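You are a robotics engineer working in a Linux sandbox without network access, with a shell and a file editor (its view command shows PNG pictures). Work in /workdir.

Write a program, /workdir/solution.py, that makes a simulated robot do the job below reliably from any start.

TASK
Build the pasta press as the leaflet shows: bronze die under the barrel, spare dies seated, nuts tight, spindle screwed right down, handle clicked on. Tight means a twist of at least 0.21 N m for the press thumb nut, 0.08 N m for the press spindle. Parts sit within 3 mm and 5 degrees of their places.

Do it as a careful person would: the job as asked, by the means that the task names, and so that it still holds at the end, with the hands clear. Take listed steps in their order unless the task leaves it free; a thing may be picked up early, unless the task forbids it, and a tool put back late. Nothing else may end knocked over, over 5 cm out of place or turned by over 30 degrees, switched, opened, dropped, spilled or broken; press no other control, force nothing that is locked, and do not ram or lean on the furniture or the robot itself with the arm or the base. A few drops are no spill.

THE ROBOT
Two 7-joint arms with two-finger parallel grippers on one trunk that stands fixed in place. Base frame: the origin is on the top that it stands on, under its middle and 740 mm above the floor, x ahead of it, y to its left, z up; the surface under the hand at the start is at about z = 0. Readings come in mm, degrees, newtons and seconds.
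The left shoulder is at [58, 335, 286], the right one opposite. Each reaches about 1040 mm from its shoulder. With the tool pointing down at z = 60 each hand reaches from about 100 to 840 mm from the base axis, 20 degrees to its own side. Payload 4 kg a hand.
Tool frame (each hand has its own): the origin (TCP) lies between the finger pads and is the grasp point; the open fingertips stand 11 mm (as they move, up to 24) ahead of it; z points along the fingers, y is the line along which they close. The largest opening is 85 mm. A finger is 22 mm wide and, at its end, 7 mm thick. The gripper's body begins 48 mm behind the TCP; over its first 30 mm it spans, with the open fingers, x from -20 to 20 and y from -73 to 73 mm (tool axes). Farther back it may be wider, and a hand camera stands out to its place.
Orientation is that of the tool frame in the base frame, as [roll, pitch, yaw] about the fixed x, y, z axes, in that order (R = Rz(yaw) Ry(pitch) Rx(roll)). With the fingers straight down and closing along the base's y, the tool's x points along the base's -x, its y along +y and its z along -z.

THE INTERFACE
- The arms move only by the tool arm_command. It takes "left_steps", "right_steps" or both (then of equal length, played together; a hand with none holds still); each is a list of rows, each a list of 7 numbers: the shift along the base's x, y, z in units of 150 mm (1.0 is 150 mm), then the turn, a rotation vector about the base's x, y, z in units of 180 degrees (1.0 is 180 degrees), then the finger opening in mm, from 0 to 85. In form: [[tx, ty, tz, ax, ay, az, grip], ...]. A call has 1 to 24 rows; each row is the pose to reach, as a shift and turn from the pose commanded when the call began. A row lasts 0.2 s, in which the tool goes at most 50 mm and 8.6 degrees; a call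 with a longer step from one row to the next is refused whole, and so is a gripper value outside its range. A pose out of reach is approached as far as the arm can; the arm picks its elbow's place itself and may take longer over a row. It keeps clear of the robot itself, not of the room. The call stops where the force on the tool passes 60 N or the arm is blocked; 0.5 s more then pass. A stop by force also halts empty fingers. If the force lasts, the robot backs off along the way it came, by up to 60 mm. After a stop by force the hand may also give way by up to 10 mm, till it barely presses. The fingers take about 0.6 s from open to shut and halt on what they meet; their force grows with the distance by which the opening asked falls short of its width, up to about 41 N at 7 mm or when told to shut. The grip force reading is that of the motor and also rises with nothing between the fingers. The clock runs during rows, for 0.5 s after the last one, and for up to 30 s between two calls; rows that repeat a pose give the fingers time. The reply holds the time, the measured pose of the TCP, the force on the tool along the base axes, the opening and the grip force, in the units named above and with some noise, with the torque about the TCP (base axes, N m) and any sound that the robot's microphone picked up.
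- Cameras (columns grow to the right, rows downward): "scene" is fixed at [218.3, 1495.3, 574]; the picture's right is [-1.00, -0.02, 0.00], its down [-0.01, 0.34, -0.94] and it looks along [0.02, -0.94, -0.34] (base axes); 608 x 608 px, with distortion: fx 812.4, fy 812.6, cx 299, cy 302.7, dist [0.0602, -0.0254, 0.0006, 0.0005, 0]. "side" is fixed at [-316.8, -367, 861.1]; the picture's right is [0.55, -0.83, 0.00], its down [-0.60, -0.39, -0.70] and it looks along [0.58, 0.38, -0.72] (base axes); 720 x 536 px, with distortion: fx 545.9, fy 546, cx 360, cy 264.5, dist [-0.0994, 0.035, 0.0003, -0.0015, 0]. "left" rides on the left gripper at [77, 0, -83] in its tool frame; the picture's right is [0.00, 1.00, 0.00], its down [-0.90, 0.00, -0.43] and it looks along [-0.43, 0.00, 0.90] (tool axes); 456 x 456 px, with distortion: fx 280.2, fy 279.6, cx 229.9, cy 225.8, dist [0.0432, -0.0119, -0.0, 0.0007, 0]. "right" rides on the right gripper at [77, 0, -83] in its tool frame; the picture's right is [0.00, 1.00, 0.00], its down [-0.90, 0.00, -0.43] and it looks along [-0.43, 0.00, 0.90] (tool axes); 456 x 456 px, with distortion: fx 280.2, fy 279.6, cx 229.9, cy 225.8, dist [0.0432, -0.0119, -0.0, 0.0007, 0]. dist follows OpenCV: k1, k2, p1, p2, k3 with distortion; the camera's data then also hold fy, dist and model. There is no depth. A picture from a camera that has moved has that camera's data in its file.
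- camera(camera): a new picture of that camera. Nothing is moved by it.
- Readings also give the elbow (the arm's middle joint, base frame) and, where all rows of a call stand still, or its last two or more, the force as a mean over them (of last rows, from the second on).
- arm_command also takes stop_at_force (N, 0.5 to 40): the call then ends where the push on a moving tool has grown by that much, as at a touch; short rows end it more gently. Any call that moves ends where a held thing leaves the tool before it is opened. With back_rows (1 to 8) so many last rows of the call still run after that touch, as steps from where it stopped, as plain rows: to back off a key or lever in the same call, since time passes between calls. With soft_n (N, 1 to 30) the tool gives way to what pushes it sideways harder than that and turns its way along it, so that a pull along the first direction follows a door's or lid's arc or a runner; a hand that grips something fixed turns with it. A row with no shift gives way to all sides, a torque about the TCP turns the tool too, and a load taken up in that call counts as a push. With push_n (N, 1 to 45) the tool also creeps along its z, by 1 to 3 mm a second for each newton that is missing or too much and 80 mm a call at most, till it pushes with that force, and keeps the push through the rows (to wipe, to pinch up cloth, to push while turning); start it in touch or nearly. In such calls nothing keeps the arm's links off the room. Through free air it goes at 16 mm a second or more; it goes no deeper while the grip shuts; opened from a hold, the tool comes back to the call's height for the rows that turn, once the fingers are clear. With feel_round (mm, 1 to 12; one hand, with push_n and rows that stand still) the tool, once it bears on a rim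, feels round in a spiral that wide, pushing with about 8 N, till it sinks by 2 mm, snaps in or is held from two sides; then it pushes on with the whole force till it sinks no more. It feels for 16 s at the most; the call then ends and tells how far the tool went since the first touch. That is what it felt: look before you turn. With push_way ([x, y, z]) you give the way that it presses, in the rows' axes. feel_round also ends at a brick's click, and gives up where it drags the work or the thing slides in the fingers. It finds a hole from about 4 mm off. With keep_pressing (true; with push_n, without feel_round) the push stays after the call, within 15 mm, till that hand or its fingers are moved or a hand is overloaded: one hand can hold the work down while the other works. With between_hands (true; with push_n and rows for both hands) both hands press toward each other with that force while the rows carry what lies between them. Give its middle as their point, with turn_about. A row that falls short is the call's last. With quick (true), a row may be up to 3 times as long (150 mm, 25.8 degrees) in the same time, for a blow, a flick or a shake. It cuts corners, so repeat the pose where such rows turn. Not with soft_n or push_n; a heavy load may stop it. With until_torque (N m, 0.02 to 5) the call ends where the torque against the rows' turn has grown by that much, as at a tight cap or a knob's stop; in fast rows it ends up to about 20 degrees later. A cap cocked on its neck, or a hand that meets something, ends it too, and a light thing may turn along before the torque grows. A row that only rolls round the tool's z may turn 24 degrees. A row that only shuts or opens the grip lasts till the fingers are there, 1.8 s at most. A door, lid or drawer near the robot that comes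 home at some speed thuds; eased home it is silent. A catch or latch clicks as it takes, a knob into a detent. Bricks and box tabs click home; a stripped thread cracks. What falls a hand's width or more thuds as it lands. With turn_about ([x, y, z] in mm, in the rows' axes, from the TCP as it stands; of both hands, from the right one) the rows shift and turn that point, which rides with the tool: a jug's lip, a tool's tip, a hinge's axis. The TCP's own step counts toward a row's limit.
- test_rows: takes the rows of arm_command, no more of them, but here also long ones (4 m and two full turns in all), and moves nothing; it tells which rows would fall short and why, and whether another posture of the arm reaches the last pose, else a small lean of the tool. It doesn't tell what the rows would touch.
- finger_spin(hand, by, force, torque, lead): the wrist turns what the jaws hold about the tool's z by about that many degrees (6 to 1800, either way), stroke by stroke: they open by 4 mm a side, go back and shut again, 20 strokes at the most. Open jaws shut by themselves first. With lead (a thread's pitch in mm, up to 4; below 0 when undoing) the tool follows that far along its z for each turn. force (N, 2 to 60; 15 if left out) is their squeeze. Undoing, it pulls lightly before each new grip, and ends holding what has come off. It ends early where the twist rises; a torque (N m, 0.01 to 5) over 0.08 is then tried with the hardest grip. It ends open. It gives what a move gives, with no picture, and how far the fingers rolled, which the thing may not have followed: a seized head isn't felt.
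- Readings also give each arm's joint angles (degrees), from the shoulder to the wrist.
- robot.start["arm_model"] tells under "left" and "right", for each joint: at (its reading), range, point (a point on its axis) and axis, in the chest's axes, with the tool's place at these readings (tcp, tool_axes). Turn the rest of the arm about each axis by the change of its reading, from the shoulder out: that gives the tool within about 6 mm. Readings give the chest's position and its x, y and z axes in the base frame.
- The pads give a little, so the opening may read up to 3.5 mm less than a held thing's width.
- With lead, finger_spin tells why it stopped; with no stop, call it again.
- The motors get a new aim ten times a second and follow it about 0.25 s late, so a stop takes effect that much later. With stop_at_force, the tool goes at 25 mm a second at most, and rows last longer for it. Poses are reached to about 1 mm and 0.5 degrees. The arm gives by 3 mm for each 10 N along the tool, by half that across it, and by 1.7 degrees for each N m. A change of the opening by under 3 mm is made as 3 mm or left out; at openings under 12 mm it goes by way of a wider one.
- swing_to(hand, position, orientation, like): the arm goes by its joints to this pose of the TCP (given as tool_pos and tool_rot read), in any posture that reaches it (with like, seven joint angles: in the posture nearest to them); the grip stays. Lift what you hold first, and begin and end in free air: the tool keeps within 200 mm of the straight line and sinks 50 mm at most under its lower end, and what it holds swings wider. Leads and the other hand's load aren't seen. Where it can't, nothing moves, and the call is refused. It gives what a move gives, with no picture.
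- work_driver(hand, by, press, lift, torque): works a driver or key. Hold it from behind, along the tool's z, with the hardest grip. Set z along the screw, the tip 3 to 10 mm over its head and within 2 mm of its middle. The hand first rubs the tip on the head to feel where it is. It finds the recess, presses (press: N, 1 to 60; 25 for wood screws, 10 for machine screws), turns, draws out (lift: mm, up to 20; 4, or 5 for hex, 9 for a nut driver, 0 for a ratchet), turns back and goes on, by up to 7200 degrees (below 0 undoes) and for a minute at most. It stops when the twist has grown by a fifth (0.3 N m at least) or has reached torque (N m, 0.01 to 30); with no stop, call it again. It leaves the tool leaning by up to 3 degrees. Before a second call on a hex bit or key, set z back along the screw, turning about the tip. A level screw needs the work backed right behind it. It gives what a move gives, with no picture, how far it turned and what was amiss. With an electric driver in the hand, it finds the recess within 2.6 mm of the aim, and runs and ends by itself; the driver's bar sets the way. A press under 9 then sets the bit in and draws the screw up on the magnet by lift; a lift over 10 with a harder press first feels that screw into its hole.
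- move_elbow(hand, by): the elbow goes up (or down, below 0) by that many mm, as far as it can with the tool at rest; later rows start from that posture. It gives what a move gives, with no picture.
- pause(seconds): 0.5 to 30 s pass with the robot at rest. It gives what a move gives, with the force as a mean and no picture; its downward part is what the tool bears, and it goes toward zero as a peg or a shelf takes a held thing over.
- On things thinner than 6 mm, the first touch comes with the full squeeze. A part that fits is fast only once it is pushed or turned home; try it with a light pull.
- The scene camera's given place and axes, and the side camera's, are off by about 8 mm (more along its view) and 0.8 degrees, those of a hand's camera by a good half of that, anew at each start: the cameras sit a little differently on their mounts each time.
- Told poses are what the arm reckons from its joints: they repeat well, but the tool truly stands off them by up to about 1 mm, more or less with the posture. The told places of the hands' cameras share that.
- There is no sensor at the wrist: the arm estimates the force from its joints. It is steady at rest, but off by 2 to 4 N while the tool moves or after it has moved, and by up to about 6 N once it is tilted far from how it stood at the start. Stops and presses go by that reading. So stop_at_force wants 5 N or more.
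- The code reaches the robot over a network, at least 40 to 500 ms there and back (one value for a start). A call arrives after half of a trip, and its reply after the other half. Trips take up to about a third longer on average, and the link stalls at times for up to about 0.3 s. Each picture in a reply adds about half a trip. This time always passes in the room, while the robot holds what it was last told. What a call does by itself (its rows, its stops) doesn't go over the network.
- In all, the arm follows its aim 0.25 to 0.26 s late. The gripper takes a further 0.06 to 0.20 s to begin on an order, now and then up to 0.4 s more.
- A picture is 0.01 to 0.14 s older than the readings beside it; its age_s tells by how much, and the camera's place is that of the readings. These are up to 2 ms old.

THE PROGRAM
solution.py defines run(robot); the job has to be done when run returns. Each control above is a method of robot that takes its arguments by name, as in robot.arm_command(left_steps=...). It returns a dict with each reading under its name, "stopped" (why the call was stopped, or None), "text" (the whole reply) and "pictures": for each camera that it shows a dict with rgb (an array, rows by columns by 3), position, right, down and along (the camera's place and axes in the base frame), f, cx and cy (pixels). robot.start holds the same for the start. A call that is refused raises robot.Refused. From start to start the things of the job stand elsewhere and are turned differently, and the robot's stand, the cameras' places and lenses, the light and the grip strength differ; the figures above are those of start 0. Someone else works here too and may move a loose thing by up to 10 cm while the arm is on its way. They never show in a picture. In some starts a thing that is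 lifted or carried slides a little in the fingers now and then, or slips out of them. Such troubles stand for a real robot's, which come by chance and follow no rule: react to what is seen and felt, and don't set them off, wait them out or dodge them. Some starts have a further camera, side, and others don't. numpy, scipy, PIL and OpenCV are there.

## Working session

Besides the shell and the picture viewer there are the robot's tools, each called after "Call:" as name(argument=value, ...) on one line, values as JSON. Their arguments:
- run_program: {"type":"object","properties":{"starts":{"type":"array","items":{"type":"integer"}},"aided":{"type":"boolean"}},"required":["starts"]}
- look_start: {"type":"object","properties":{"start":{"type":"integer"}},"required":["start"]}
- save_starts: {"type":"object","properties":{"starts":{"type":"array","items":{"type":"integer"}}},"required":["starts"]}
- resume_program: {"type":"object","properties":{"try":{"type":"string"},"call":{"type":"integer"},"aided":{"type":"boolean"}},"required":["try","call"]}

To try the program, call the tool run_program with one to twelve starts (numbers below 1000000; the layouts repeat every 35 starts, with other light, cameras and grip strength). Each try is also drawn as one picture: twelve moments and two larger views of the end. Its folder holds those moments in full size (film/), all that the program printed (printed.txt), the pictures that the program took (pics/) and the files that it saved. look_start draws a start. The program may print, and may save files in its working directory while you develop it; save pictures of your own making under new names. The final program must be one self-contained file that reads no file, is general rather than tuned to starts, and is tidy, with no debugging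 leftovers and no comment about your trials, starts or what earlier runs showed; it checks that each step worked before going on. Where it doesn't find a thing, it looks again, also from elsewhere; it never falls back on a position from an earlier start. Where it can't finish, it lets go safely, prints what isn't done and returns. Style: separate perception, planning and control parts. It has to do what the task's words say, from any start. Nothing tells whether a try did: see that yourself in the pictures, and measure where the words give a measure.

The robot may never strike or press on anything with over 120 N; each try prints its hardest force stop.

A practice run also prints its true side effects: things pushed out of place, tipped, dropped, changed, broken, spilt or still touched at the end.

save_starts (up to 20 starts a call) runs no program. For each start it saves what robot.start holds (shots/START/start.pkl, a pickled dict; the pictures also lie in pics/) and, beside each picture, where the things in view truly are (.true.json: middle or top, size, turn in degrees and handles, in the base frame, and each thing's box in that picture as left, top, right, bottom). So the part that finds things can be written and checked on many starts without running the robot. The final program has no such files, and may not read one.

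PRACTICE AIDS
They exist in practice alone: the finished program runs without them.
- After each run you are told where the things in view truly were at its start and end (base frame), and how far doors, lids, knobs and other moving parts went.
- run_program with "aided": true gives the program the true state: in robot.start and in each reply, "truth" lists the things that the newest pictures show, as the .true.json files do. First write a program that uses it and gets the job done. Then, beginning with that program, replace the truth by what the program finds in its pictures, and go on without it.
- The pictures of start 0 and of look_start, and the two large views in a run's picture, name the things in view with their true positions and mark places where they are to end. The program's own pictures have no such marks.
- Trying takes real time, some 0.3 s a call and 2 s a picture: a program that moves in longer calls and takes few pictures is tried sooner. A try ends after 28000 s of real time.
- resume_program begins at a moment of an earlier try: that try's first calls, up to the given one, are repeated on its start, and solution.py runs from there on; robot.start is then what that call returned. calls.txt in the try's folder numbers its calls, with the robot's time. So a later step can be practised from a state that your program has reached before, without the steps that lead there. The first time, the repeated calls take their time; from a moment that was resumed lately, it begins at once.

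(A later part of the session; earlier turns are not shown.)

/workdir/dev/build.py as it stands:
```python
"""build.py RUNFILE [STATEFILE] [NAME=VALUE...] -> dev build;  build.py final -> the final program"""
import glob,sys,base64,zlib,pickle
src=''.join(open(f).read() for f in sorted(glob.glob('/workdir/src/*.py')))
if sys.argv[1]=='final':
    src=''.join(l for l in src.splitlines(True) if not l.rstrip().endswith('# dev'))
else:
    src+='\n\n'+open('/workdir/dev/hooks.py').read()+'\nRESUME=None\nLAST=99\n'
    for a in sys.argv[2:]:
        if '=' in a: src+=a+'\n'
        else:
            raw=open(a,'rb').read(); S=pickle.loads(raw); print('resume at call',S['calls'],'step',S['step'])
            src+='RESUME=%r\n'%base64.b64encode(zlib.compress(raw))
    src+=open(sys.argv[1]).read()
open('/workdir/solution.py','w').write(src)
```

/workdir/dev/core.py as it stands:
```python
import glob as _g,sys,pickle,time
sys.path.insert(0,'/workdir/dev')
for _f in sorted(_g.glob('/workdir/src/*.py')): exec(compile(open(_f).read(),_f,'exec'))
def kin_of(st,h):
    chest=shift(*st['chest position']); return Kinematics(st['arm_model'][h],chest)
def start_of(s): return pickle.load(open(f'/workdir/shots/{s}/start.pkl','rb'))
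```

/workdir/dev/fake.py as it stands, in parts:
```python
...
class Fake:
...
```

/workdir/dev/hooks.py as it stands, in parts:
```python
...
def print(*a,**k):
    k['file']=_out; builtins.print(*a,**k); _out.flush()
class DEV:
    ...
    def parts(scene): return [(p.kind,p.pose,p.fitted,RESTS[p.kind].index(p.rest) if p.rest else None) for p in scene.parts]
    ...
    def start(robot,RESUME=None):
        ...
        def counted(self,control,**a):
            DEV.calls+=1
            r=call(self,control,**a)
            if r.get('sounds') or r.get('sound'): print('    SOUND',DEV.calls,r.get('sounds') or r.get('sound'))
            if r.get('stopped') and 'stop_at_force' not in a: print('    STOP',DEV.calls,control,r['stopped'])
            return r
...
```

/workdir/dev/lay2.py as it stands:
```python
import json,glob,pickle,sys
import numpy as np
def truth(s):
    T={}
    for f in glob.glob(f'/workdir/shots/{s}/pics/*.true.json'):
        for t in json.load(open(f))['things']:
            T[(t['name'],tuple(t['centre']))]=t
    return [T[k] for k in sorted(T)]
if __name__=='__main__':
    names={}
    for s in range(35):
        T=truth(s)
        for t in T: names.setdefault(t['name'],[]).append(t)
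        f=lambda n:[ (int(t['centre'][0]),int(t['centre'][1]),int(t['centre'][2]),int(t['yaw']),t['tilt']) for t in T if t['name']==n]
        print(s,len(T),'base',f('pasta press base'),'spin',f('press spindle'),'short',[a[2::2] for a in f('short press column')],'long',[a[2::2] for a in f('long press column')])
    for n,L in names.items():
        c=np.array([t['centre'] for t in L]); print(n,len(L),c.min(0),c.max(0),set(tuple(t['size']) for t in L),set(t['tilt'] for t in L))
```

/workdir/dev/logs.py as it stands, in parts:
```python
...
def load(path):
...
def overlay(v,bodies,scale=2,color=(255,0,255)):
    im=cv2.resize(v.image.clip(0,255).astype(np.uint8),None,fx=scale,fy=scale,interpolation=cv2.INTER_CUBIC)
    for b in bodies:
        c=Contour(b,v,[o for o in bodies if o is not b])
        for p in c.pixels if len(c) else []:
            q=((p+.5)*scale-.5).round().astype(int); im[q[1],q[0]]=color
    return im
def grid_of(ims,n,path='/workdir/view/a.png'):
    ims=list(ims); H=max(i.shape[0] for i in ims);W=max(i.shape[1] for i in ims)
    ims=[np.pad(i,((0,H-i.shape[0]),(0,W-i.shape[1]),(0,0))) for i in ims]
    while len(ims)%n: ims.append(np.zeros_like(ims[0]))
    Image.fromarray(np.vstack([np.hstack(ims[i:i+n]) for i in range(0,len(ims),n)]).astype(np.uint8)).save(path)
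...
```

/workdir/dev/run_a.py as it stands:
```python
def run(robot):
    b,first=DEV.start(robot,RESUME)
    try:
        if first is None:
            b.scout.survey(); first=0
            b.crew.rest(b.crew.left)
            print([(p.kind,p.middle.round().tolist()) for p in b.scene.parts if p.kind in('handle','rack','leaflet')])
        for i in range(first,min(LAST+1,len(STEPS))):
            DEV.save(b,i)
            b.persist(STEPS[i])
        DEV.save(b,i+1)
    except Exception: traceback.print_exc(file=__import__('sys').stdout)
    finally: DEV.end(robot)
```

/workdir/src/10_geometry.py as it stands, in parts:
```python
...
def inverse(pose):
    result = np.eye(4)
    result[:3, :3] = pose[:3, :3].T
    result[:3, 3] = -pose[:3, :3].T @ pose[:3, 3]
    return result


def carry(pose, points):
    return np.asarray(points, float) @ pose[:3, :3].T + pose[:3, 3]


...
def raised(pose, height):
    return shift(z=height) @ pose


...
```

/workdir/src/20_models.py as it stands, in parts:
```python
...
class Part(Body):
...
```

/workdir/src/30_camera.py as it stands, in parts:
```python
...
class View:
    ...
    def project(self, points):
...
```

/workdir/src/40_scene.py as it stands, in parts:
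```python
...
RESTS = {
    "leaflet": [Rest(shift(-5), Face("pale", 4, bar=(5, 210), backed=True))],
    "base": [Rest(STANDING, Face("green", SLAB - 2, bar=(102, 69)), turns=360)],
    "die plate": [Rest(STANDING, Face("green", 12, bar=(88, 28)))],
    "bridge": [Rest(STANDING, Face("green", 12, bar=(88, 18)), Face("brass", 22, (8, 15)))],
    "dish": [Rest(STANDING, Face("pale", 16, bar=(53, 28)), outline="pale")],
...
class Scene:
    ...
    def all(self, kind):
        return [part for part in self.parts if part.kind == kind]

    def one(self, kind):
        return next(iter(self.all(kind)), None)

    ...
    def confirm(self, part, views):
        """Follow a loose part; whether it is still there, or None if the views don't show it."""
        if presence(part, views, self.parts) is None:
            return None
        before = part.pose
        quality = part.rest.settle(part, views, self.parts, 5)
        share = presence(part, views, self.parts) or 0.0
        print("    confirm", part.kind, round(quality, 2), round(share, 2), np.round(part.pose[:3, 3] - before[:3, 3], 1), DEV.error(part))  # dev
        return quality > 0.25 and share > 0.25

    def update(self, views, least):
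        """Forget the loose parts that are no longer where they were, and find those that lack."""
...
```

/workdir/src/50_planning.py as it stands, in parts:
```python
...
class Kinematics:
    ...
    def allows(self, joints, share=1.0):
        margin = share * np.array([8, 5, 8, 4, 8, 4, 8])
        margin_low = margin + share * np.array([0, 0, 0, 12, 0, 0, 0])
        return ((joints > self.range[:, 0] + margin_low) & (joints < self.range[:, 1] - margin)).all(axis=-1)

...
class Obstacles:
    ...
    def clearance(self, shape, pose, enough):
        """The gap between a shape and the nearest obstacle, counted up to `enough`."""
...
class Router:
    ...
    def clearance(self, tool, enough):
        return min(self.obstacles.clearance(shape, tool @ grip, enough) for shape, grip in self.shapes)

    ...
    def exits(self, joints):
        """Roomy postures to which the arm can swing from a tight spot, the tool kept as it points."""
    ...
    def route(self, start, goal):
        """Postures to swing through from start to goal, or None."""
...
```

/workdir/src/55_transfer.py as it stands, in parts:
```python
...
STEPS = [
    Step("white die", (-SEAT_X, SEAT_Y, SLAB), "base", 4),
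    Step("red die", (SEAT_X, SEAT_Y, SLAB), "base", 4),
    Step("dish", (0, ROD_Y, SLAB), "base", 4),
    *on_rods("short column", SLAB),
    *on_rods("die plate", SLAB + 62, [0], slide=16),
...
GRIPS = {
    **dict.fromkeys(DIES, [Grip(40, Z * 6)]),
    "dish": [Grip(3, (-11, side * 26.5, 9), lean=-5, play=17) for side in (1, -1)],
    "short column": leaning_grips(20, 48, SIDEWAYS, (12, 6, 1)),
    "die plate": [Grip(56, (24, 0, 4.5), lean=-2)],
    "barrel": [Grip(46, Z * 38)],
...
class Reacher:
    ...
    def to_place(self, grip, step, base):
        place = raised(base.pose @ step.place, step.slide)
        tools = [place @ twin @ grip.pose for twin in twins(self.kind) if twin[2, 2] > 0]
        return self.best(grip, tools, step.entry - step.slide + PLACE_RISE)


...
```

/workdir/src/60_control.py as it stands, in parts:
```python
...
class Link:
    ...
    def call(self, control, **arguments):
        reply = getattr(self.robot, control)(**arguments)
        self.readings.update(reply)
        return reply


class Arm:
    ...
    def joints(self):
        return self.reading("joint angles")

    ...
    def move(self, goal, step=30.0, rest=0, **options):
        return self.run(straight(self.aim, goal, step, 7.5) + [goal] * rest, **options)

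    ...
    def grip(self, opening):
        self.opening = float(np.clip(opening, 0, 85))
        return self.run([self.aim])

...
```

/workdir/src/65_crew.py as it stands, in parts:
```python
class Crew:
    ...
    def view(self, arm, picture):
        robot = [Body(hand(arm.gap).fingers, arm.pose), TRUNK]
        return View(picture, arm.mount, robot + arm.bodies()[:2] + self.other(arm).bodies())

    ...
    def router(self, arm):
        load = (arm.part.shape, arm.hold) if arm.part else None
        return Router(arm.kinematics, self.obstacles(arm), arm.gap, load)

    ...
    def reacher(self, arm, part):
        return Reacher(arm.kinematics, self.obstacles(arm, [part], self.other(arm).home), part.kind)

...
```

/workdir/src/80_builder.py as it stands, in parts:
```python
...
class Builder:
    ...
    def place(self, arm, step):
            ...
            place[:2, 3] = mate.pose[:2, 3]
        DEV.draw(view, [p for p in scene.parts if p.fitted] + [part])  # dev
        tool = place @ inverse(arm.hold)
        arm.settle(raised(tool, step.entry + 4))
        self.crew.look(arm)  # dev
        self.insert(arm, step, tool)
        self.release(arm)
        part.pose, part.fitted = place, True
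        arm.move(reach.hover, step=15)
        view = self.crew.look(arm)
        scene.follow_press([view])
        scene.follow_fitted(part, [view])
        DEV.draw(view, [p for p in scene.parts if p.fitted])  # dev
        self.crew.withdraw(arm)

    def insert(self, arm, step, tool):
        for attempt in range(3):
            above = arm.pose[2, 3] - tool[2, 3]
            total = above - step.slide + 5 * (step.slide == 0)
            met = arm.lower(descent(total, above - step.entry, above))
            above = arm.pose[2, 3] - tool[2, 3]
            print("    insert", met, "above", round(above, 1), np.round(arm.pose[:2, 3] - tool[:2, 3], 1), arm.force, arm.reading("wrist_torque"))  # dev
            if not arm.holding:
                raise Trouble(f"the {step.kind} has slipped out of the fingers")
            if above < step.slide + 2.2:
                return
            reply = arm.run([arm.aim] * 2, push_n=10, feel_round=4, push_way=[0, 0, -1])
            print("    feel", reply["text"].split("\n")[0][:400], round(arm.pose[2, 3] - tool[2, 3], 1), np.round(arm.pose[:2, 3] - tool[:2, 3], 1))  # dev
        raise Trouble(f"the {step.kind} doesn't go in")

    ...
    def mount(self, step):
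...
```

View /workdir/view/a.png

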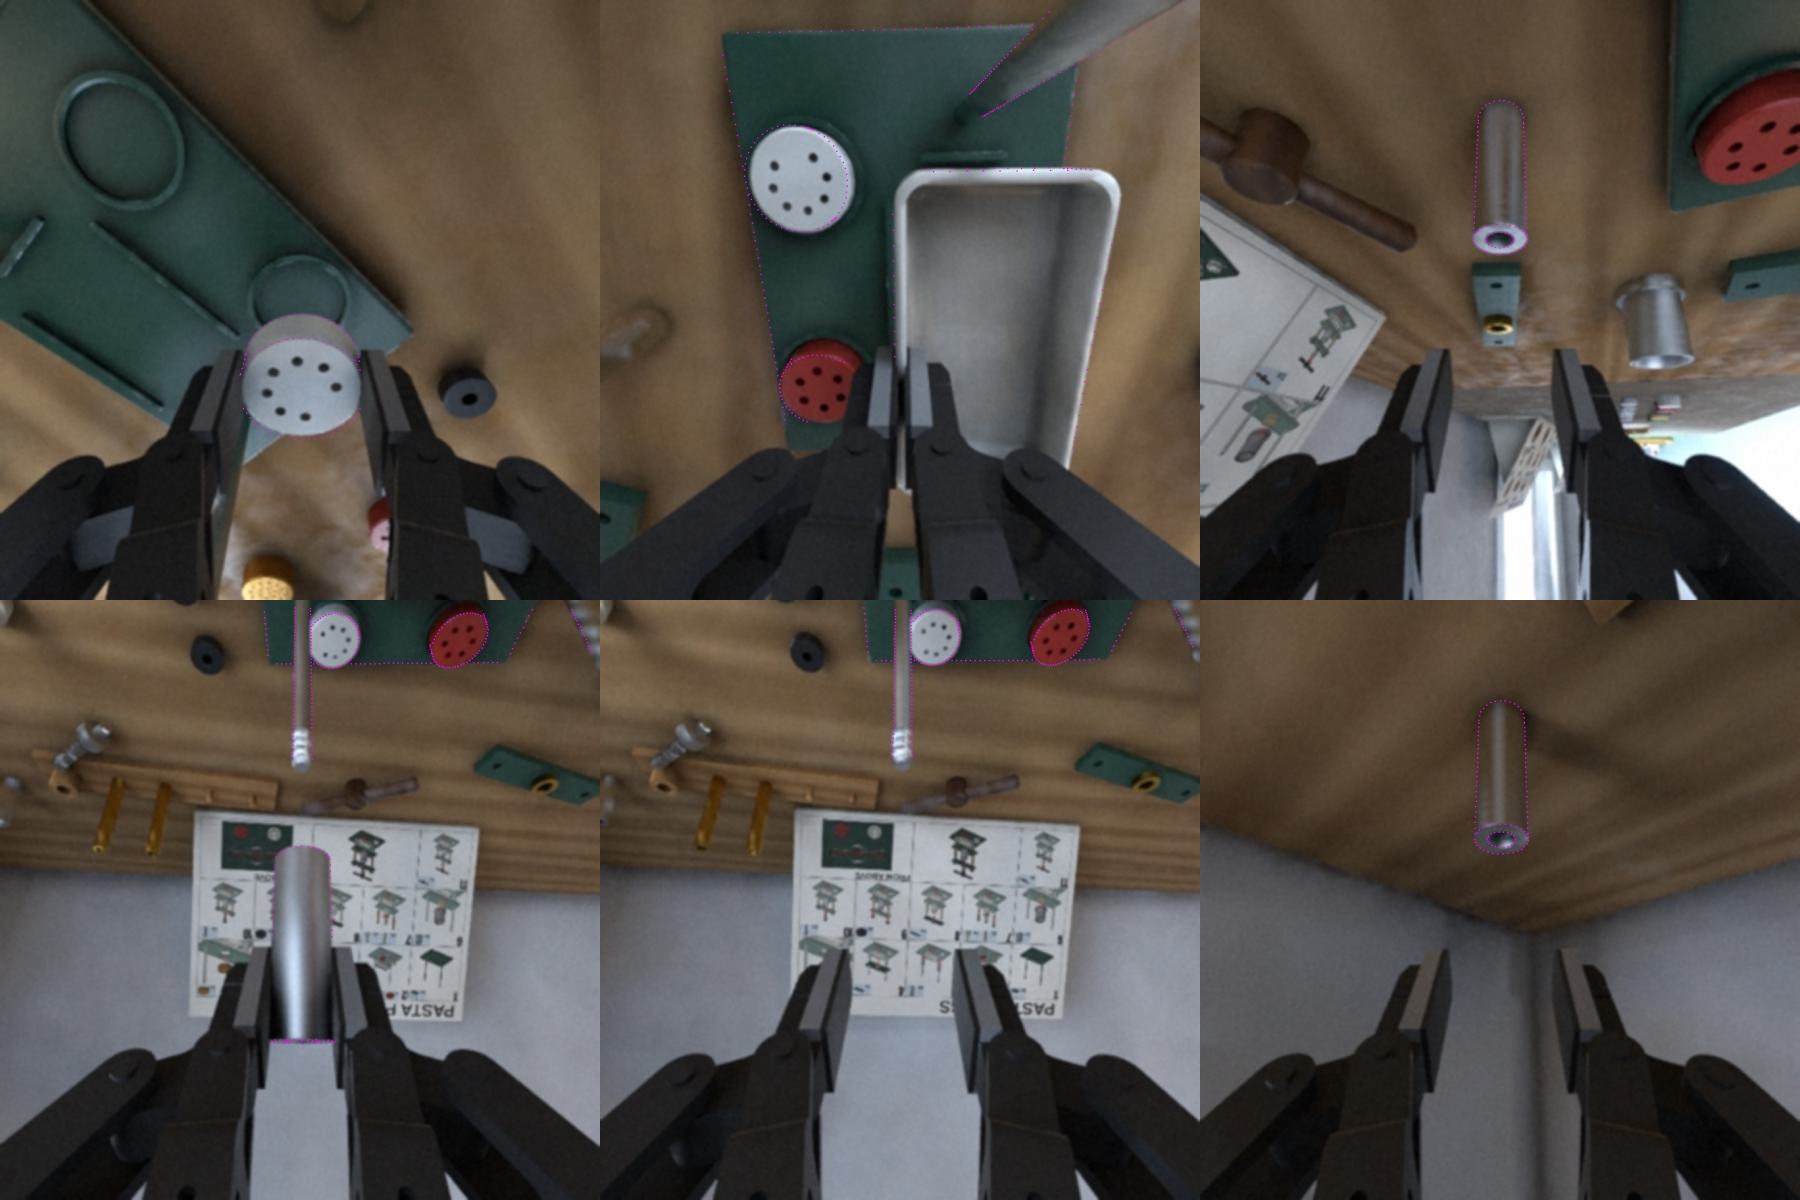

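```bash
cd /workdir && cat > dev/replay.py <<'E'
exec(open('/workdir/dev/logs.py').read()); exec(open('/workdir/dev/fake.py').read())
import warnings; warnings.simplefilter('ignore')
import os; _cwd=os.getcwd(); os.chdir('/tmp'); exec(open('/workdir/dev/hooks.py').read()); os.chdir(_cwd); del print
_L={}
def logof(run):
    if run not in _L: _L[run]=pickle.load(open(f'/workdir/runs/{run}/log.pkl','rb'))
    return _L[run]
def at(run,n):
    """builder (with a fake robot), arm and view at picture n of a run"""
    L=logof(run); e=[x for x in L['log'] if x['n']==n][0] if n>0 else L['log'][n]
    S=pickle.load(open(sorted(glob.glob(f'/workdir/runs/{run}/state*.pkl'))[0],'rb')) if glob.glob(f'/workdir/runs/{run}/state*.pkl') else None
    f=Fake.__new__(Fake); f.start=dict(L['start']); f.r={**f.start,**e['readings']}; f.k={h:kin_of(f.start,h) for h in('left','right')}; f.log=[]
    b=Builder(f); b.crew.link.readings.update(e['readings']); DEV.crew=b.crew; DEV.truth=e['truth']
    for k,pose,fitted,rest in e['parts']:
        p=Part(k,pose); p.fitted=fitted; p.rest=None if rest is None else RESTS[k][min(rest,len(RESTS[k])-1)]; b.scene.parts.append(p)
    if S: b.scene.right_wall,b.scene.far_wall=S['walls']
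    for a in b.crew.arms:
        a.aim=a.pose; a.opening=a.gap
        if S: a.mount.correction,a.mount.wood,a.home,a.camera=S[a.name]
    arm=getattr(b.crew,e['hand']); arm.mount.correction,arm.mount.wood=e['mount']; b.crew.working={arm}
    if e['held'] is not None: arm.part,arm.hold=b.scene.parts[e['held']],e['hold']
    return b,arm,b.crew.view(arm,e['picture'])
def zoom(v,bodies,point,r=30,sc=6):
    im=overlay(v,bodies,sc,(255,0,255)); m=(im==(255,0,255)).all(-1); im[cv2.dilate(m.astype(np.uint8),np.ones((2,2)))>0]=(255,0,255)
    c=((v.project(point)+.5)*sc).astype(int); im=np.pad(im,((r*sc,r*sc),(r*sc,r*sc),(0,0)))
    return im[c[1]:c[1]+2*r*sc,c[0]:c[0]+2*r*sc]
E
cat > dev/t15.py <<'E'
exec(open('/workdir/dev/replay.py').read())
b,arm,v=at('013_start7',33)
plan=b.plan('short column',GRIPS['short column'],b.to_place(STEPS[4])); _,part,grip,reach=plan
arm.grip(19.4); arm.move(reach.top); arm.part,arm.hold=part,inverse(grip.pose); part.pose=arm.pose@arm.hold
r=b.crew.reacher(arm,part).to_place(grip,STEPS[4],b.scene.one('base')); R=b.crew.router(arm)
print(arm.joints.round(),r.posture.round(),reach.top[:3,3],r.top[:3,3],R.clearance(arm.pose,50),R.clearance(r.top,50),b.scene.right_wall,b.scene.far_wall)
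print([e.round() for e in R.exits(arm.joints)], R.route(arm.joints,r.posture))
j=arm.joints.copy()
for d in(0,5,10,20):
    j[6]=arm.joints[6]+d; print(d,R.kinematics.allows(j),R.route(j,r.posture) is not None)
ims=[]
for run,n in(('013_start7',30),('013_start7',31),('013_start2',51),('013_start7',18),('013_start2',18),('013_start2',26)):
    b,arm,v=at(run,n); base=b.scene.one('base')
    rod=min((carry(base.pose,(s*72,25,215)) for s in(-1,1)),key=lambda p:np.linalg.norm(p-arm.pose[:3,3]))
    ims.append(zoom(v,[base],rod,25,10) if n>=30 else zoom(v,[arm.part],arm.part.middle,62,4))
grid_of(ims,3)
E
python3 dev/t15.py
```

```text
  plan left 32.3 cost 2.7 [ 65.  67.  -0.  40.  22.  37. 147.]
[ 65.  67.  -2.  40.  24.  38. 146.] [ 34.  13.   0. 102. -31.  90. -47.] [ 486.49192164 -436.36223684  127.23837774] [188.49579759  46.26672856 322.23837774] 50 45.000000000000085 -647.0 725.0
[array([ 56.,  63.,  -2.,  36.,  13.,  42., 162.]), array([ 56.,  53.,  -2.,  58.,  18.,  31., 155.])] [array([ 64.82016845,  63.27719924,  -2.05273719,  33.71709897,
        20.35580195,  46.46608819, 150.66620214]), array([ 3.40680245e+01,  1.34210131e+01,  1.58574885e-14,  1.02212244e+02,
       -3.14994800e+01,  9.03556521e+01, -4.71301313e+01])]
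0 True True
5 True True
10 True True
20 True TrueTraceback (most recent call last):
  File "/workdir/dev/t15.py", line 15, in <module>
    ims.append(zoom(v,[base],rod,25,10) if n>=30 else zoom(v,[arm.part],arm.part.middle,62,4))
                                                                        ^^^^^^^^^^^^^^^
AttributeError: 'NoneType' object has no attribute 'middle'
```

```bash
cd /workdir && tail -8 runs/013_start7/calls.txt; sed -i "s/('013_start2',26)/('013_start2',27)/; /^plan=/,/^    j\[6\]/d" dev/t15.py && python3 dev/t15.py
```

```text
195 384.4 s arm_command
196 385.2 s arm_command
197 386.0 s arm_command
198 386.8 s arm_command
199 388.6 s arm_command
200 389.8 s arm_command
201 391.6 s arm_command
202 393.1 s swing_to
```

View /workdir/view/a.png

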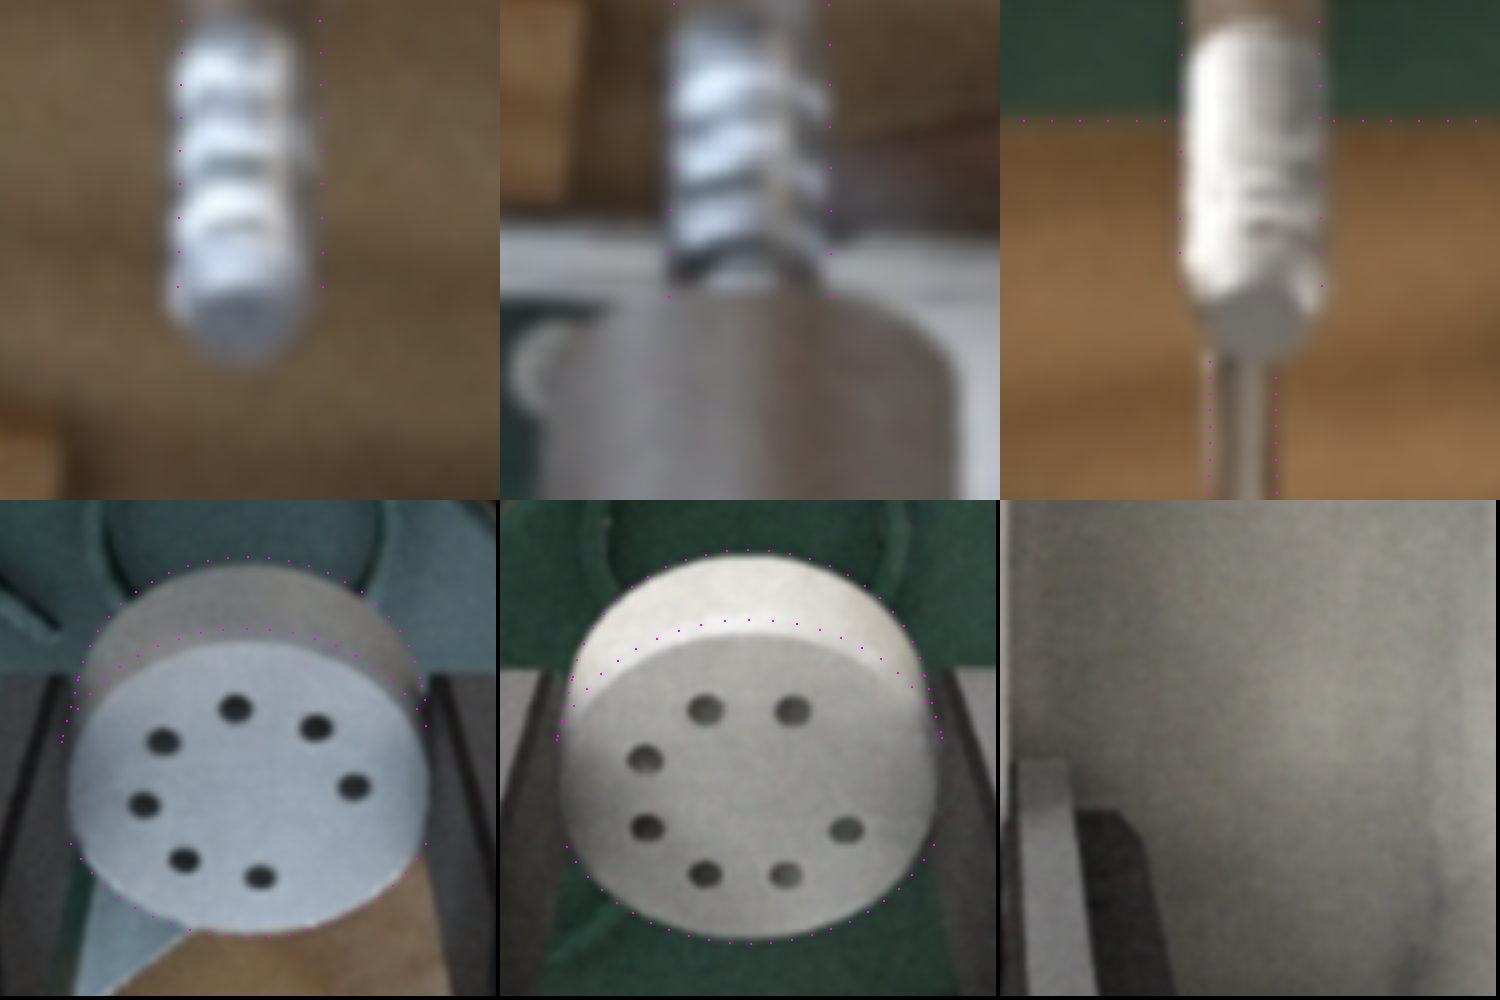

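```bash
cd /workdir && python3 - <<'E'
def sub(f,a,b,n=1):
    s=open(f).read(); assert a in s,(f,a); open(f,'w').write(s.replace(a,b,n))
sub('dev/hooks.py','''            DEV.calls+=1
            r=call(self,control,**a)
''','''            try: r=call(self,control,**a)
            except self.Refused as e:
                print('    REFUSED',control,e,{k:np.round(v,1).tolist() for k,v in a.items() if k in('like','position')},self.readings.get(a.get('hand','')+'_joint angles')); raise
            DEV.calls+=1
''')
sub('dev/hooks.py',"if r.get('stopped') and 'stop_at_force' not in a: print('    STOP',DEV.calls,control,r['stopped'])","if r.get('stopped') and ('stop_at_force' not in a or 'left the' in r['stopped']): print('    STOP',DEV.calls,control,r['stopped'][:120].replace('the commanded pose is now the measured one',''))\n            for l in r['text'].split('\\n'):\n                if not l.startswith(('time_s','left_','right_','chest','stopped','truth')) and control!='camera' and l.strip(): print('    TEXT',l[:300])")
sub('src/40_scene.py','quality > 0.25 and share > 0.25','quality > 0.25 and share > 0.08')
sub('src/40_scene.py','''        print("    confirm", part.kind''','''        if len(views) == 1 or quality < 0.35: print("    confirm", part.kind''')
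sub('src/80_builder.py','''reply["text"].split("\\n")[0][:400], ''','')
sub('src/80_builder.py','''        arm.move(reach.hover, step=15)
        view''','''        arm.move(raised(arm.aim, 55), step=15)
        view''')
E
python3 dev/build.py dev/run_a.py LAST=11
```

```text
(no output)
```

Call:
run_program(starts=[0,2,3,7], aided=true)

```text
start 0: the program ran to its end; ended at 946 s after 504 calls; force stops 0; side effects: none; picture: runs/014_start0/film.png
truly, at the start (base frame, mm): pasta press base middle [279.0, 235.0, 110.0], turned 12.0 degrees; catch dish middle [452.0, 554.0, 12.0], turned -158.0 degrees; white die middle [172.0, 53.0, 8.0], turned 157.0 degrees; red die middle [276.0, -182.0, 8.0], turned 151.0 degrees; short press column middle [357.0, -165.0, 31.0], turned -69.0 degrees; long press column middle [435.0, -132.0, 60.0], turned -90.0 degrees; short press column middle [501.0, -102.0, 31.0], turned 87.0 degrees; long press column middle [435.0, -187.0, 60.0], turned -90.0 degrees; die plate middle [336.0, 416.0, 6.0], turned -145.0 degrees; bronze die middle [86.0, -101.0, 8.0], turned -117.0 degrees; press barrel middle [158.0, 520.0, 32.0], turned 127.0 degrees; press piston middle [630.0, -215.0, 38.0], turned 50.0 degrees; press bridge middle [510.0, 393.0, 11.0], turned -83.0 degrees; press thumb nut middle [254.0, -12.0, 8.0], turned -3.0 degrees; press thumb nut middle [342.0, -101.0, 8.0], turned -179.0 degrees; press spindle middle [435.0, -244.0, 52.0], turned -90.0 degrees
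truly, at the end (base frame, mm): pasta press base middle [279.0, 236.0, 110.0], turned 12.0 degrees; catch dish middle [273.0, 261.0, 28.0], turned 12.0 degrees; white die middle [241.0, 185.0, 24.0], turned 123.0 degrees; red die middle [335.0, 205.0, 24.0], turned -32.0 degrees; short press column middle [203.0, 245.0, 47.0], turned 47.0 degrees; long press column middle [344.0, 275.0, 140.0], turned 89.0 degrees; short press column middle [344.0, 275.0, 47.0], turned 85.0 degrees; long press column middle [203.0, 245.0, 140.0], turned -47.0 degrees; die plate middle [273.0, 260.0, 84.0], turned -168.0 degrees; bronze die middle [272.0, 261.0, 93.0], turned 179.0 degrees; press barrel middle [273.0, 261.0, 122.0], turned 49.0 degrees; press piston middle [273.0, 261.0, 138.0], turned 107.0 degrees; press bridge middle [274.0, 260.0, 201.0], turned 12.0 degrees; press thumb nut middle [254.0, -12.0, 8.0], turned -3.0 degrees; press thumb nut middle [342.0, -101.0, 8.0], turned -179.0 degrees; press spindle middle [435.0, -244.0, 52.0], turned -90.0 degrees
    TEXT left joints allow a turn about the tool's z of: [300.0, -150.0]

start 2: the program ran to its end; ended at 1334 s after 669 calls; force stops 0; side effects: none; picture: runs/014_start2/film.png
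truly, at the start (base frame, mm): pasta press base middle [291.0, 24.0, 110.0], turned -13.0 degrees; catch dish middle [500.0, 372.0, 12.0], turned 173.0 degrees; white die middle [151.0, -123.0, 8.0], turned -144.0 degrees; red die middle [175.0, -385.0, 8.0], turned -91.0 degrees; short press column middle [454.0, -97.0, 31.0], turned -157.0 degrees; long press column middle [451.0, -272.0, 60.0], turned -89.0 degrees; short press column middle [491.0, -49.0, 31.0], turned 64.0 degrees; long press column middle [452.0, -327.0, 60.0], turned -89.0 degrees; die plate middle [215.0, 232.0, 6.0], turned 38.0 degrees; bronze die middle [129.0, -239.0, 8.0], turned -136.0 degrees; press barrel middle [357.0, 340.0, 32.0], turned 137.0 degrees; press piston middle [257.0, -209.0, 38.0], turned 116.0 degrees; press bridge middle [356.0, 524.0, 11.0], turned -125.0 degrees; press thumb nut middle [229.0, -103.0, 8.0], turned 148.0 degrees; press thumb nut middle [345.0, -118.0, 8.0], turned -82.0 degrees; press spindle middle [405.0, -433.0, 15.0], turned -74.0 degrees
truly, at the end (base frame, mm): pasta press base middle [291.0, 27.0, 110.0], turned -14.0 degrees; catch dish middle [297.0, 51.0, 28.0], turned -14.0 degrees; white die middle [234.0, -2.0, 24.0], turned 53.0 degrees; red die middle [327.0, -25.0, 24.0], turned -17.0 degrees; short press column middle [226.0, 69.0, 47.0], turned 129.0 degrees; long press column middle [367.0, 33.0, 140.0], turned 33.0 degrees; short press column middle [367.0, 33.0, 47.0], turned -99.0 degrees; long press column middle [227.0, 69.0, 140.0], turned 47.0 degrees; die plate middle [297.0, 50.0, 84.0], turned -14.0 degrees; bronze die middle [297.0, 50.0, 93.0], turned -150.0 degrees; press barrel middle [296.0, 49.0, 122.0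], turned 94.0 degrees; press piston middle [297.0, 49.0, 138.0], turned 147.0 degrees; press bridge middle [297.0, 51.0, 201.0], turned -13.0 degrees; press thumb nut middle [229.0, -103.0, 8.0], turned 148.0 degrees; press thumb nut middle [345.0, -118.0, 8.0], turned -82.0 degrees; press spindle middle [406.0, -435.0, 15.0], turned -67.0 degrees
    TEXT left joints allow a turn about the tool's z of: [30.0, -320.0]

start 3: the program ran to its end; ended at 791 s after 436 calls; force stops 0; side effects: none; picture: runs/014_start3/film.png
truly, at the start (base frame, mm): pasta press base middle [265.0, 139.0, 110.0], turned -17.0 degrees; catch dish middle [442.0, 329.0, 12.0], turned 58.0 degrees; white die middle [189.0, -50.0, 8.0], turned 42.0 degrees; red die middle [69.0, -178.0, 8.0], turned 19.0 degrees; short press column middle [446.0, -35.0, 41.0], turned -106.0 degrees; long press column middle [455.0, -104.0, 60.0], turned -85.0 degrees; short press column middle [261.0, -302.0, 31.0], turned -142.0 degrees; long press column middle [460.0, -158.0, 60.0], turned -85.0 degrees; die plate middle [305.0, 507.0, 6.0], turned 175.0 degrees; bronze die middle [268.0, -62.0, 8.0], turned -97.0 degrees; press barrel middle [234.0, 312.0, 32.0], turned 141.0 degrees; press piston middle [416.0, -322.0, 38.0], turned 31.0 degrees; press bridge middle [345.0, 365.0, 11.0], turned -95.0 degrees; press thumb nut middle [380.0, -15.0, 8.0], turned 91.0 degrees; press thumb nut middle [334.0, -66.0, 8.0], turned -97.0 degrees; press spindle middle [334.0, -191.0, 12.0], turned -72.0 degrees
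truly, at the end (base frame, mm): pasta press base middle [265.0, 139.0, 110.0], turned -17.0 degrees; catch dish middle [273.0, 162.0, 28.0], turned -17.0 degrees; white die middle [207.0, 113.0, 24.0], turned 56.0 degrees; red die middle [299.0, 86.0, 24.0], turned -12.0 degrees; short press column middle [203.0, 185.0, 47.0], turned 172.0 degrees; long press column middle [204.0, 185.0, 140.0], turned 153.0 degrees; short press column middle [341.0, 142.0, 47.0], turned 65.0 degrees; long press column middle [341.0, 142.0, 140.0], turned 123.0 degrees; die plate middle [273.0, 163.0, 84.0], turned -17.0 degrees; bronze die middle [273.0, 163.0, 93.0], turned -10.0 degrees; press barrel middle [273.0, 162.0, 122.0], turned -41.0 degrees; press piston middle [274.0, 162.0, 138.0], turned 104.0 degrees; press bridge middle [273.0, 164.0, 201.0], turned 163.0 degrees; press thumb nut middle [380.0, -15.0, 8.0], turned 91.0 degrees; press thumb nut middle [334.0, -66.0, 8.0], turned -97.0 degrees; press spindle middle [334.0, -191.0, 12.0], turned -72.0 degrees
    TEXT left joints allow a turn about the tool's z of: [190.0, -150.0]

start 7: the program ran to its end; ended at 370 s after 202 calls; force stops 0; side effects: press leg1 is still touched; picture: runs/014_start7/film.png
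truly, at the start (base frame, mm): pasta press base middle [215.0, -26.0, 110.0], turned 96.0 degrees; catch dish middle [471.0, 396.0, 12.0], turned 92.0 degrees; white die middle [90.0, -64.0, 8.0], turned 51.0 degrees; red die middle [200.0, -246.0, 8.0], turned -85.0 degrees; short press column middle [348.0, 13.0, 31.0], turned -23.0 degrees; long press column middle [464.0, -248.0, 60.0], turned -93.0 degrees; short press column middle [492.0, -442.0, 31.0], turned 167.0 degrees; long press column middle [461.0, -303.0, 60.0], turned -93.0 degrees; die plate middle [129.0, 193.0, 6.0], turned 6.0 degrees; bronze die middle [87.0, -241.0, 8.0], turned 44.0 degrees; press barrel middle [272.0, 210.0, 32.0], turned 157.0 degrees; press piston middle [269.0, -336.0, 38.0], turned 15.0 degrees; press bridge middle [408.0, 216.0, 11.0], turned -105.0 degrees; press thumb nut middle [241.0, -184.0, 8.0], turned -128.0 degrees; press thumb nut middle [293.0, -173.0, 8.0], turned 157.0 degrees; press spindle middle [406.0, -323.0, 15.0], turned -149.0 degrees
truly, at the end (base frame, mm): pasta press base middle [215.0, -26.0, 110.0], turned 96.0 degrees; catch dish middle [189.0, -29.0, 28.0], turned 96.0 degrees; white die middle [259.0, -70.0, 24.0], turned -166.0 degrees; red die middle [251.0, 26.0, 24.0], turned -139.0 degrees; short press column middle [197.0, -100.0, 47.0], turned -93.0 degrees; long press column middle [464.0, -248.0, 60.0], turned -93.0 degrees; short press column middle [493.0, -442.0, 174.0], turned 168.0 degrees; long press column middle [461.0, -303.0, 60.0], turned -93.0 degrees; die plate middle [129.0, 193.0, 6.0], turned 6.0 degrees; bronze die middle [87.0, -241.0, 8.0], turned 44.0 degrees; press barrel middle [272.0, 210.0, 32.0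], turned 157.0 degrees; press piston middle [269.0, -336.0, 38.0], turned 15.0 degrees; press bridge middle [408.0, 216.0, 11.0], turned -105.0 degrees; press thumb nut middle [241.0, -184.0, 8.0], turned -128.0 degrees; press thumb nut middle [293.0, -173.0, 8.0], turned 157.0 degrees; press spindle middle [406.0, -323.0, 15.0], turned -149.0 degrees
Traceback (most recent call last):
  File "solution.py", line 1894, in persist
    return self.mount(step)
           ~~~~~~~~~~^^^^^^
  File "solution.py", line 1872, in mount
    return self.place(plan[0], step)
           ~~~~~~~~~~^^^^^^^^^^^^^^^
  File "solution.py", line 1806, in place
    self.crew.hover(arm, reach)
    ~~~~~~~~~~~~~~~^^^^^^^^^^^^
  File "solution.py", line 1639, in hover
    raise Trouble(f"the {arm.name} arm finds no way")
<run_path>.Trouble: the left arm finds no way

During handling of the above exception, another exception occurred:

Traceback (most recent call last):
  File "solution.py", line 1985, in run
    b.persist(STEPS[i])
    ~~~~~~~~~^^^^^^^^^^
  File "solution.py", line 1897, in persist
    self.recover()
    ~~~~~~~~~~~~^^
  File "solution.py", line 1883, in recover
    self.put_down(arm)
    ~~~~~~~~~~~~~^^^^^
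  File "solution.py", line 1852, in put_down
    self.crew.hover(arm, reach)
    ~~~~~~~~~~~~~~~^^^^^^^^^^^^
  File "solution.py", line 1639, in hover
    raise Trouble(f"the {arm.name} arm finds no way")
<run_path>.Trouble: the left arm finds no way
    REFUSED swing_to it found no way there; nothing moved {'position': [438.0, -489.5, 127.2], 'like': [62.4, 71.1, -0.0, 29.5, -12.4, 40.7, -160.8]} [64.1, 63.5, -4.5, 33.5, 23.2, 46.8, 149.6]
```

```bash
cd /workdir && sed -i "s/'chest','stopped','truth'))/'chest','stopped','truth')) and 'joints allow' not in l/" dev/hooks.py; cat runs/014_start*/dev.txt | grep TEXT | sed 's/[-0-9.]\+/N/g' | sort | uniq -c | sort -rn | cut -c1-260 | head -14; grep -h REFUSED runs/014_start*/dev.txt | cut -c1-260; grep -v "TEXT" runs/014_start2/dev.txt | grep -v "^    press\|fitted\|confirm\|plan" | cut -c1-175 | sed 's/; the commanded.*//'
```

```text
    624     TEXT left joints allow a turn about the tool's z of: [N, N]
    316     TEXT right joints allow a turn about the tool's z of: [N, N]
     14     TEXT the left tool went since the first touch: [N, N, N]
      5     TEXT the right tool went since the first touch: [N, N, N]
      2     gap N [N  N N] [N  N  N] t N     TEXT right joints allow a turn about the tool's z of: [N, N]
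      2     gap N [ N N N] [N N N] t N     TEXT left joints allow a turn about the tool's z of: [N, N]
      2     gap N [ N  N N] [ N N N] t N     TEXT left joints allow a turn about the tool's z of: [N, N]
      1     gap N [N N N] [N N N] t N     TEXT right joints allow a turn about the tool's z of: [N, N]
      1     gap N [N N N] [N N N] t N     TEXT left joints allow a turn about the tool's z of: [N, N]
      1     gap N [N N N] [N N  N ] t N     TEXT left joints allow a turn about the tool's z of: [N, N]
      1     gap N [N N N] [N  N  N] t N     TEXT left joints allow a turn about the tool's z of: [N, N]
      1     gap N [N N N] [N  N   N] t N     TEXT right joints allow a turn about the tool's z of: [N, N]
      1     gap N [N N N] [ N N N ] t N     TEXT left joints allow a turn about the tool's z of: [N, N]
      1     gap N [N N N] [ N N  N] t N     TEXT left joints allow a turn about the tool's z of: [N, N]
    REFUSED swing_to it found no way there; nothing moved {'position': [234.0, 67.1, 322.2], 'like': [29.0, 17.9, 0.0, 95.9, -27.9, 95.5, -41.8]} [66.7, 48.2, 0.1, 34.5, 39.3, 109.6, 77.9]
    REFUSED swing_to it found no way there; nothing moved {'position': [169.5, 42.0, 322.2], 'like': [40.5, 16.4, 0.0, 98.1, -28.3, 94.5, -42.2]} [64.1, 63.5, -4.5, 33.5, 23.2, 46.8, 149.6]
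    REFUSED swing_to it found no way there; nothing moved {'position': [438.0, -489.5, 127.2], 'like': [62.4, 71.1, -0.0, 29.5, -12.4, 40.7, -160.8]} [64.1, 63.5, -4.5, 33.5, 23.2, 46.8, 149.6]
survey 0.77 []
[('leaflet', [684.0, 41.0, 124.0]), ('handle', [451.0, 135.0, 15.0]), ('rack', [452.0, -273.0, 20.0])]
STEP white die 150.1 call 54
lifted 40.0 [ 0.1  0.1 -0.9]
    held free 0.78 [-0.5  0.2  1.3] [ 0.   3.4 -0. ] level 0.41 [-0.5  0.2  0. ] [0. 0. 0.] err[0.5 0.7 0.2]
    insert True above 0.2 [0.6 0.4] [-0.1  0.2  0.5] [-0.02 -0.05  0.04]
STEP red die 205.8 call 86
lifted 39.6 [ 0.  -1.3 -1. ]
lifted 39.2 [-0.3  0.2  0.6]
    held free 0.78 [-1.7  0.1  5.6] [0.  3.4 0. ] level 0.52 [ 0.1  0.2 -0. ] [0. 0. 0.] err[-1.3  0.7  3.9]
    insert True above 7.7 [0.1 0.4] [-0.3 -0.1  2.6] [-0.02  0.05  0.  ]
    STOP 131 arm_command stopped in row 2 (right hand): it sank and bears again, or is held from two sides
    feel 4.0 [-3.8  2. ]
    insert True above 4.0 [-3.8  2. ] [ 0.6 -0.5  1.5] [ 0.08 -0.02 -0.02]
    feel 4.1 [-1.3  2.4]
    insert True above 4.1 [-1.4  2.4] [-0.4 -0.7  1.8] [ 0.01  0.   -0.08]
    feel 3.9 [-1.6  2.2]
red die: the red die doesn't go in
   recover right [329.1 -25.6  47.8] 39.2 t 350.0
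    found [] lacks []
STEP red die 393.3 call 154
lifted 39.2 [0.4 0.8 0. ]
    held free 0.73 [0.1 0.3 2.4] [-0.   3.1  0. ] level 0.42 [0.7 0.3 0. ] [-0.  0. -0.] err[-0.4  0.7 -0.4]
    insert True above 1.7 [-0.4  0.3] [-0.9  0.6  2.2] [-0.2  -0.12 -0.01]
STEP dish 442.3 call 187
lifted 2.8 [ 1.4  0.3 -1.8]
    held free 0.98 [-0.3  0.1  0.5] [-0.  -0.2  0.1] level 0.87 [-0.2 -0.1  0. ] [-0.   0.   0.1] err[ 0.1 -0.1 -0.1] yaw-0.1 tilt1
    insert True above -0.0 [ 0.5 -0.2] [ 0.6 -0.6 -0.2] [0.04 0.19 0.15]
STEP short column 498.5 call 219
lifted 20.0 [ 2.3  0.1 -0.9]
    REFUSED swing_to it found no way there; nothing moved {'position': [234.0, 67.1, 322.2], 'like': [29.0, 17.9, 0.0, 95.9, -27.9, 95.5, -41.8]} [66.7, 48.2, 0.1, 34.5, 39.3,
short column: the left arm finds no way
   recover left [ 447.1 -103.6  369.8] 20.0 t 523.4
    found [] lacks []
STEP short column 557.8 call 251
lifted 19.6 [ 0.4  1.  -1. ]
    held free 0.38 [ 0.5  0.3 -1.3] [-0.   1.3 -0. ] level 0.35 [ 0.7  0.3 -0. ] [0. 0. 0.] err[ 0.8 -0.3 20.1] tilt1
    insert True above 20.7 [-1.6  0. ] [ 0.2 -1.6  0.1] [ 0.39 -0.06 -0.1 ]
    STOP 280 arm_command stopped in row 2 (left hand): it sank and bears again, or is held from two sides
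    feel 20.5 [-1.  -1.2]
    insert True above 20.4 [-1.  -1.2] [ 0.3 -1.4 -0.1] [ 0.31 -0.07 -0.23]
    feel 19.8 [-1.4  0.7]
    insert True above 19.7 [-1.4  0.6] [ 0.5 -2.7 -0.7] [ 0.3   0.12 -0.17]
    feel 18.8 [-1.3  1. ]
short column: the short column doesn't go in
   recover left [234.1  68.2  92.1] 19.2 t 644.8
    found [] lacks ['piston', 'short column']
    found [('piston', array([ 257., -209.,   38.]), np.float32(0.37), 'err[-0.5 -0.3 -0.5]'), ('short column', array([491., -48.,  31.]), np.float32(0.5), 'err[0.2 0.6 0. ]')]
STEP short column 725.4 call 326
lifted 18.8 [-1.   1.8 -0.8]
    held free 0.8 [0.2 0.3 0.8] [-0.   2.8 -0. ] level 0.77 [ 0.   0.3 -0. ] [ 0. -0.  0.] err[1.4 0.5 0. ]
    insert True above -0.4 [ 0.2 -0. ] [0.2 1.4 2.7] [-0.32  0.02 -0.18]
STEP short column 786.3 call 359
lifted 19.2 [-1.5  1.2  0.2]
    held free 0.6 [1.2 0.1 0.2] [-0.  3. -0.] level 0.56 [ 0.2  0.1 -0. ] [ 0. -0.  0.] err[-0.4 -0.3 -0.5]
    insert True above -0.0 [ 0.1 -0.2] [-1.   0.5  2. ] [-0.23  0.02  0.13]
STEP die plate 844.0 call 393
lifted 56.0 [-0.9  2.2 -1.7]
    held free 0.76 [-0.2  0.3  3.1] [ 0.   4.  -0.1] level 0.29 [0.4 0.4 0. ] [ 0.   0.  -0.6] err[ 0.5 -0.6  2.1] yaw0.5 tilt5
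    insert True above 129.3 [1.3 0. ] [-1.  2.  0.] [-0.08 -0.35 -0.08]
    STOP 421 arm_command stopped in row 2 (right hand): it sank and bears again, or is held from two sides
    feel 126.5 [ 1.1 -1.1]
    insert True above 126.5 [ 1.1 -1.3] [-1.3  1.5 -0.6] [-0.23 -0.23 -0.12]
    feel 46.4 [-1.8 -1.8]
    insert False above 16.0 [-1.8 -2. ] [-1.1  0.8  0.2] [-0.12 -0.16 -0.03]
STEP bronze die 921.2 call 429
lifted 39.6 [ 0.9  1.7 -2.7]
lifted 40.0 [-0.9  0.6 -1. ]
    held free 0.71 [-1.2  0.4  2.1] [0.  3.3 0. ] level 0.31 [-0.1 -0.2  0. ] [-0.  0. -0.] err[-0.6  0.7 -0.7]
    insert True above -0.3 [ 0.1 -0.2] [-1.5  1.3  2.8] [-0.15 -0.18 -0.01]
STEP barrel 1014.2 call 483
lifted 45.2 [-0.2  0.9 -4.4]
    held free 0.57 [-0.5  0.4 -0. ] [ 0.  -0.6  0. ] level 0.55 [-0.1  0.4 -0. ] [-0. -0. -0.] err[ 0.1  0.7 -0.3]
    insert True above -0.1 [-0.5  0. ] [-0.3  1.1 -2.8] [-0.01 -0.1  -0.03]
STEP piston 1064.8 call 516
lifted 17.6 [ 1.1 -0.9 -1.8]
    held free 0.6 [-0.4  0.1 -1.2] [ 0.   0.1 -0. ] level 0.57 [-0.9  0.  -0. ] [-0.  0.  0.] err[-0.3 -0.6 -0.6]
    insert True above 0.1 [-0.2  0.1] [ 0.2 -0.6  0.4] [0.19 0.15 0.05]
STEP long column 1113.2 call 547
lifted 16.0 [-1.6  0.6 -0.7]
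    held free 0.72 [-0.7 -0.   0.8] [ 0.  -0.2  0. ] level 0.69 [-0. -0. -0.] [0. 0. 0.] err[-0.4 -0.2  0.5] tilt1
    insert True above -0.1 [-0.2 -0.1] [-1.1  0.3  2.3] [-0.04 -0.16 -0.04]
STEP long column 1169.1 call 580
lifted 16.0 [-1.8  1.3 -1.4]
    held free 0.53 [-0.6  0.3  0.5] [ 0.  -0.1  0. ] level 0.52 [-0.1  0.3 -0. ] [0. 0. 0.] err[ 0.5  0.1 -0.5]
    insert True above -0.0 [ 0.4 -0. ] [-1.6  0.4  2.5] [-0.04 -0.16  0.06]
STEP bridge 1219.6 call 611
lifted 36.0 [ 0.4  0.6 -3.6]
    STOP 627 swing_to stopped (left hand): the held thing left the tool; 
bridge: the left arm was stopped on its way: stopped (left hand): the held thing left the tool
   recover left [428.6 371.9 154.1] 0.0 t 1247.6
    found [('bridge', array([444., 413.,  11.]), np.float32(0.48), 'err[-0.2 -0.3  0. ] yaw-0.4')] lacks []
STEP bridge 1264.2 call 637
lifted 36.0 [ 0.3  0.4 -3.8]
    held free 0.55 [-0.2  0.1  1.5] [ 0.   0.5 -0. ] level 0.41 [-0.4 -0.2 -0. ] [ 0.  -0.   0.1] err[ 0.1 -0.7  2.1] yaw0.0
    insert True above 11.8 [ 0.2 -0.2] [ 0.2 -0.3 -3.1] [ 0.07 -0.06 -0.02]
    STOP 660 arm_command stopped in row 2 (left hand): it sank and bears again, or is held from two sides
    feel 2.2 [-2.  -0.4]
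    insert True above 2.3 [-2.  -0.4] [ 0.8  0.3 -2.2] [0.11 0.05 0.05]
    feel 1.1 [ 0.8 -1.1]
    insert True above 1.2 [ 0.4 -1.1] [ 0.4  0.2 -3.1] [ 0.06  0.11 -0.27]
```

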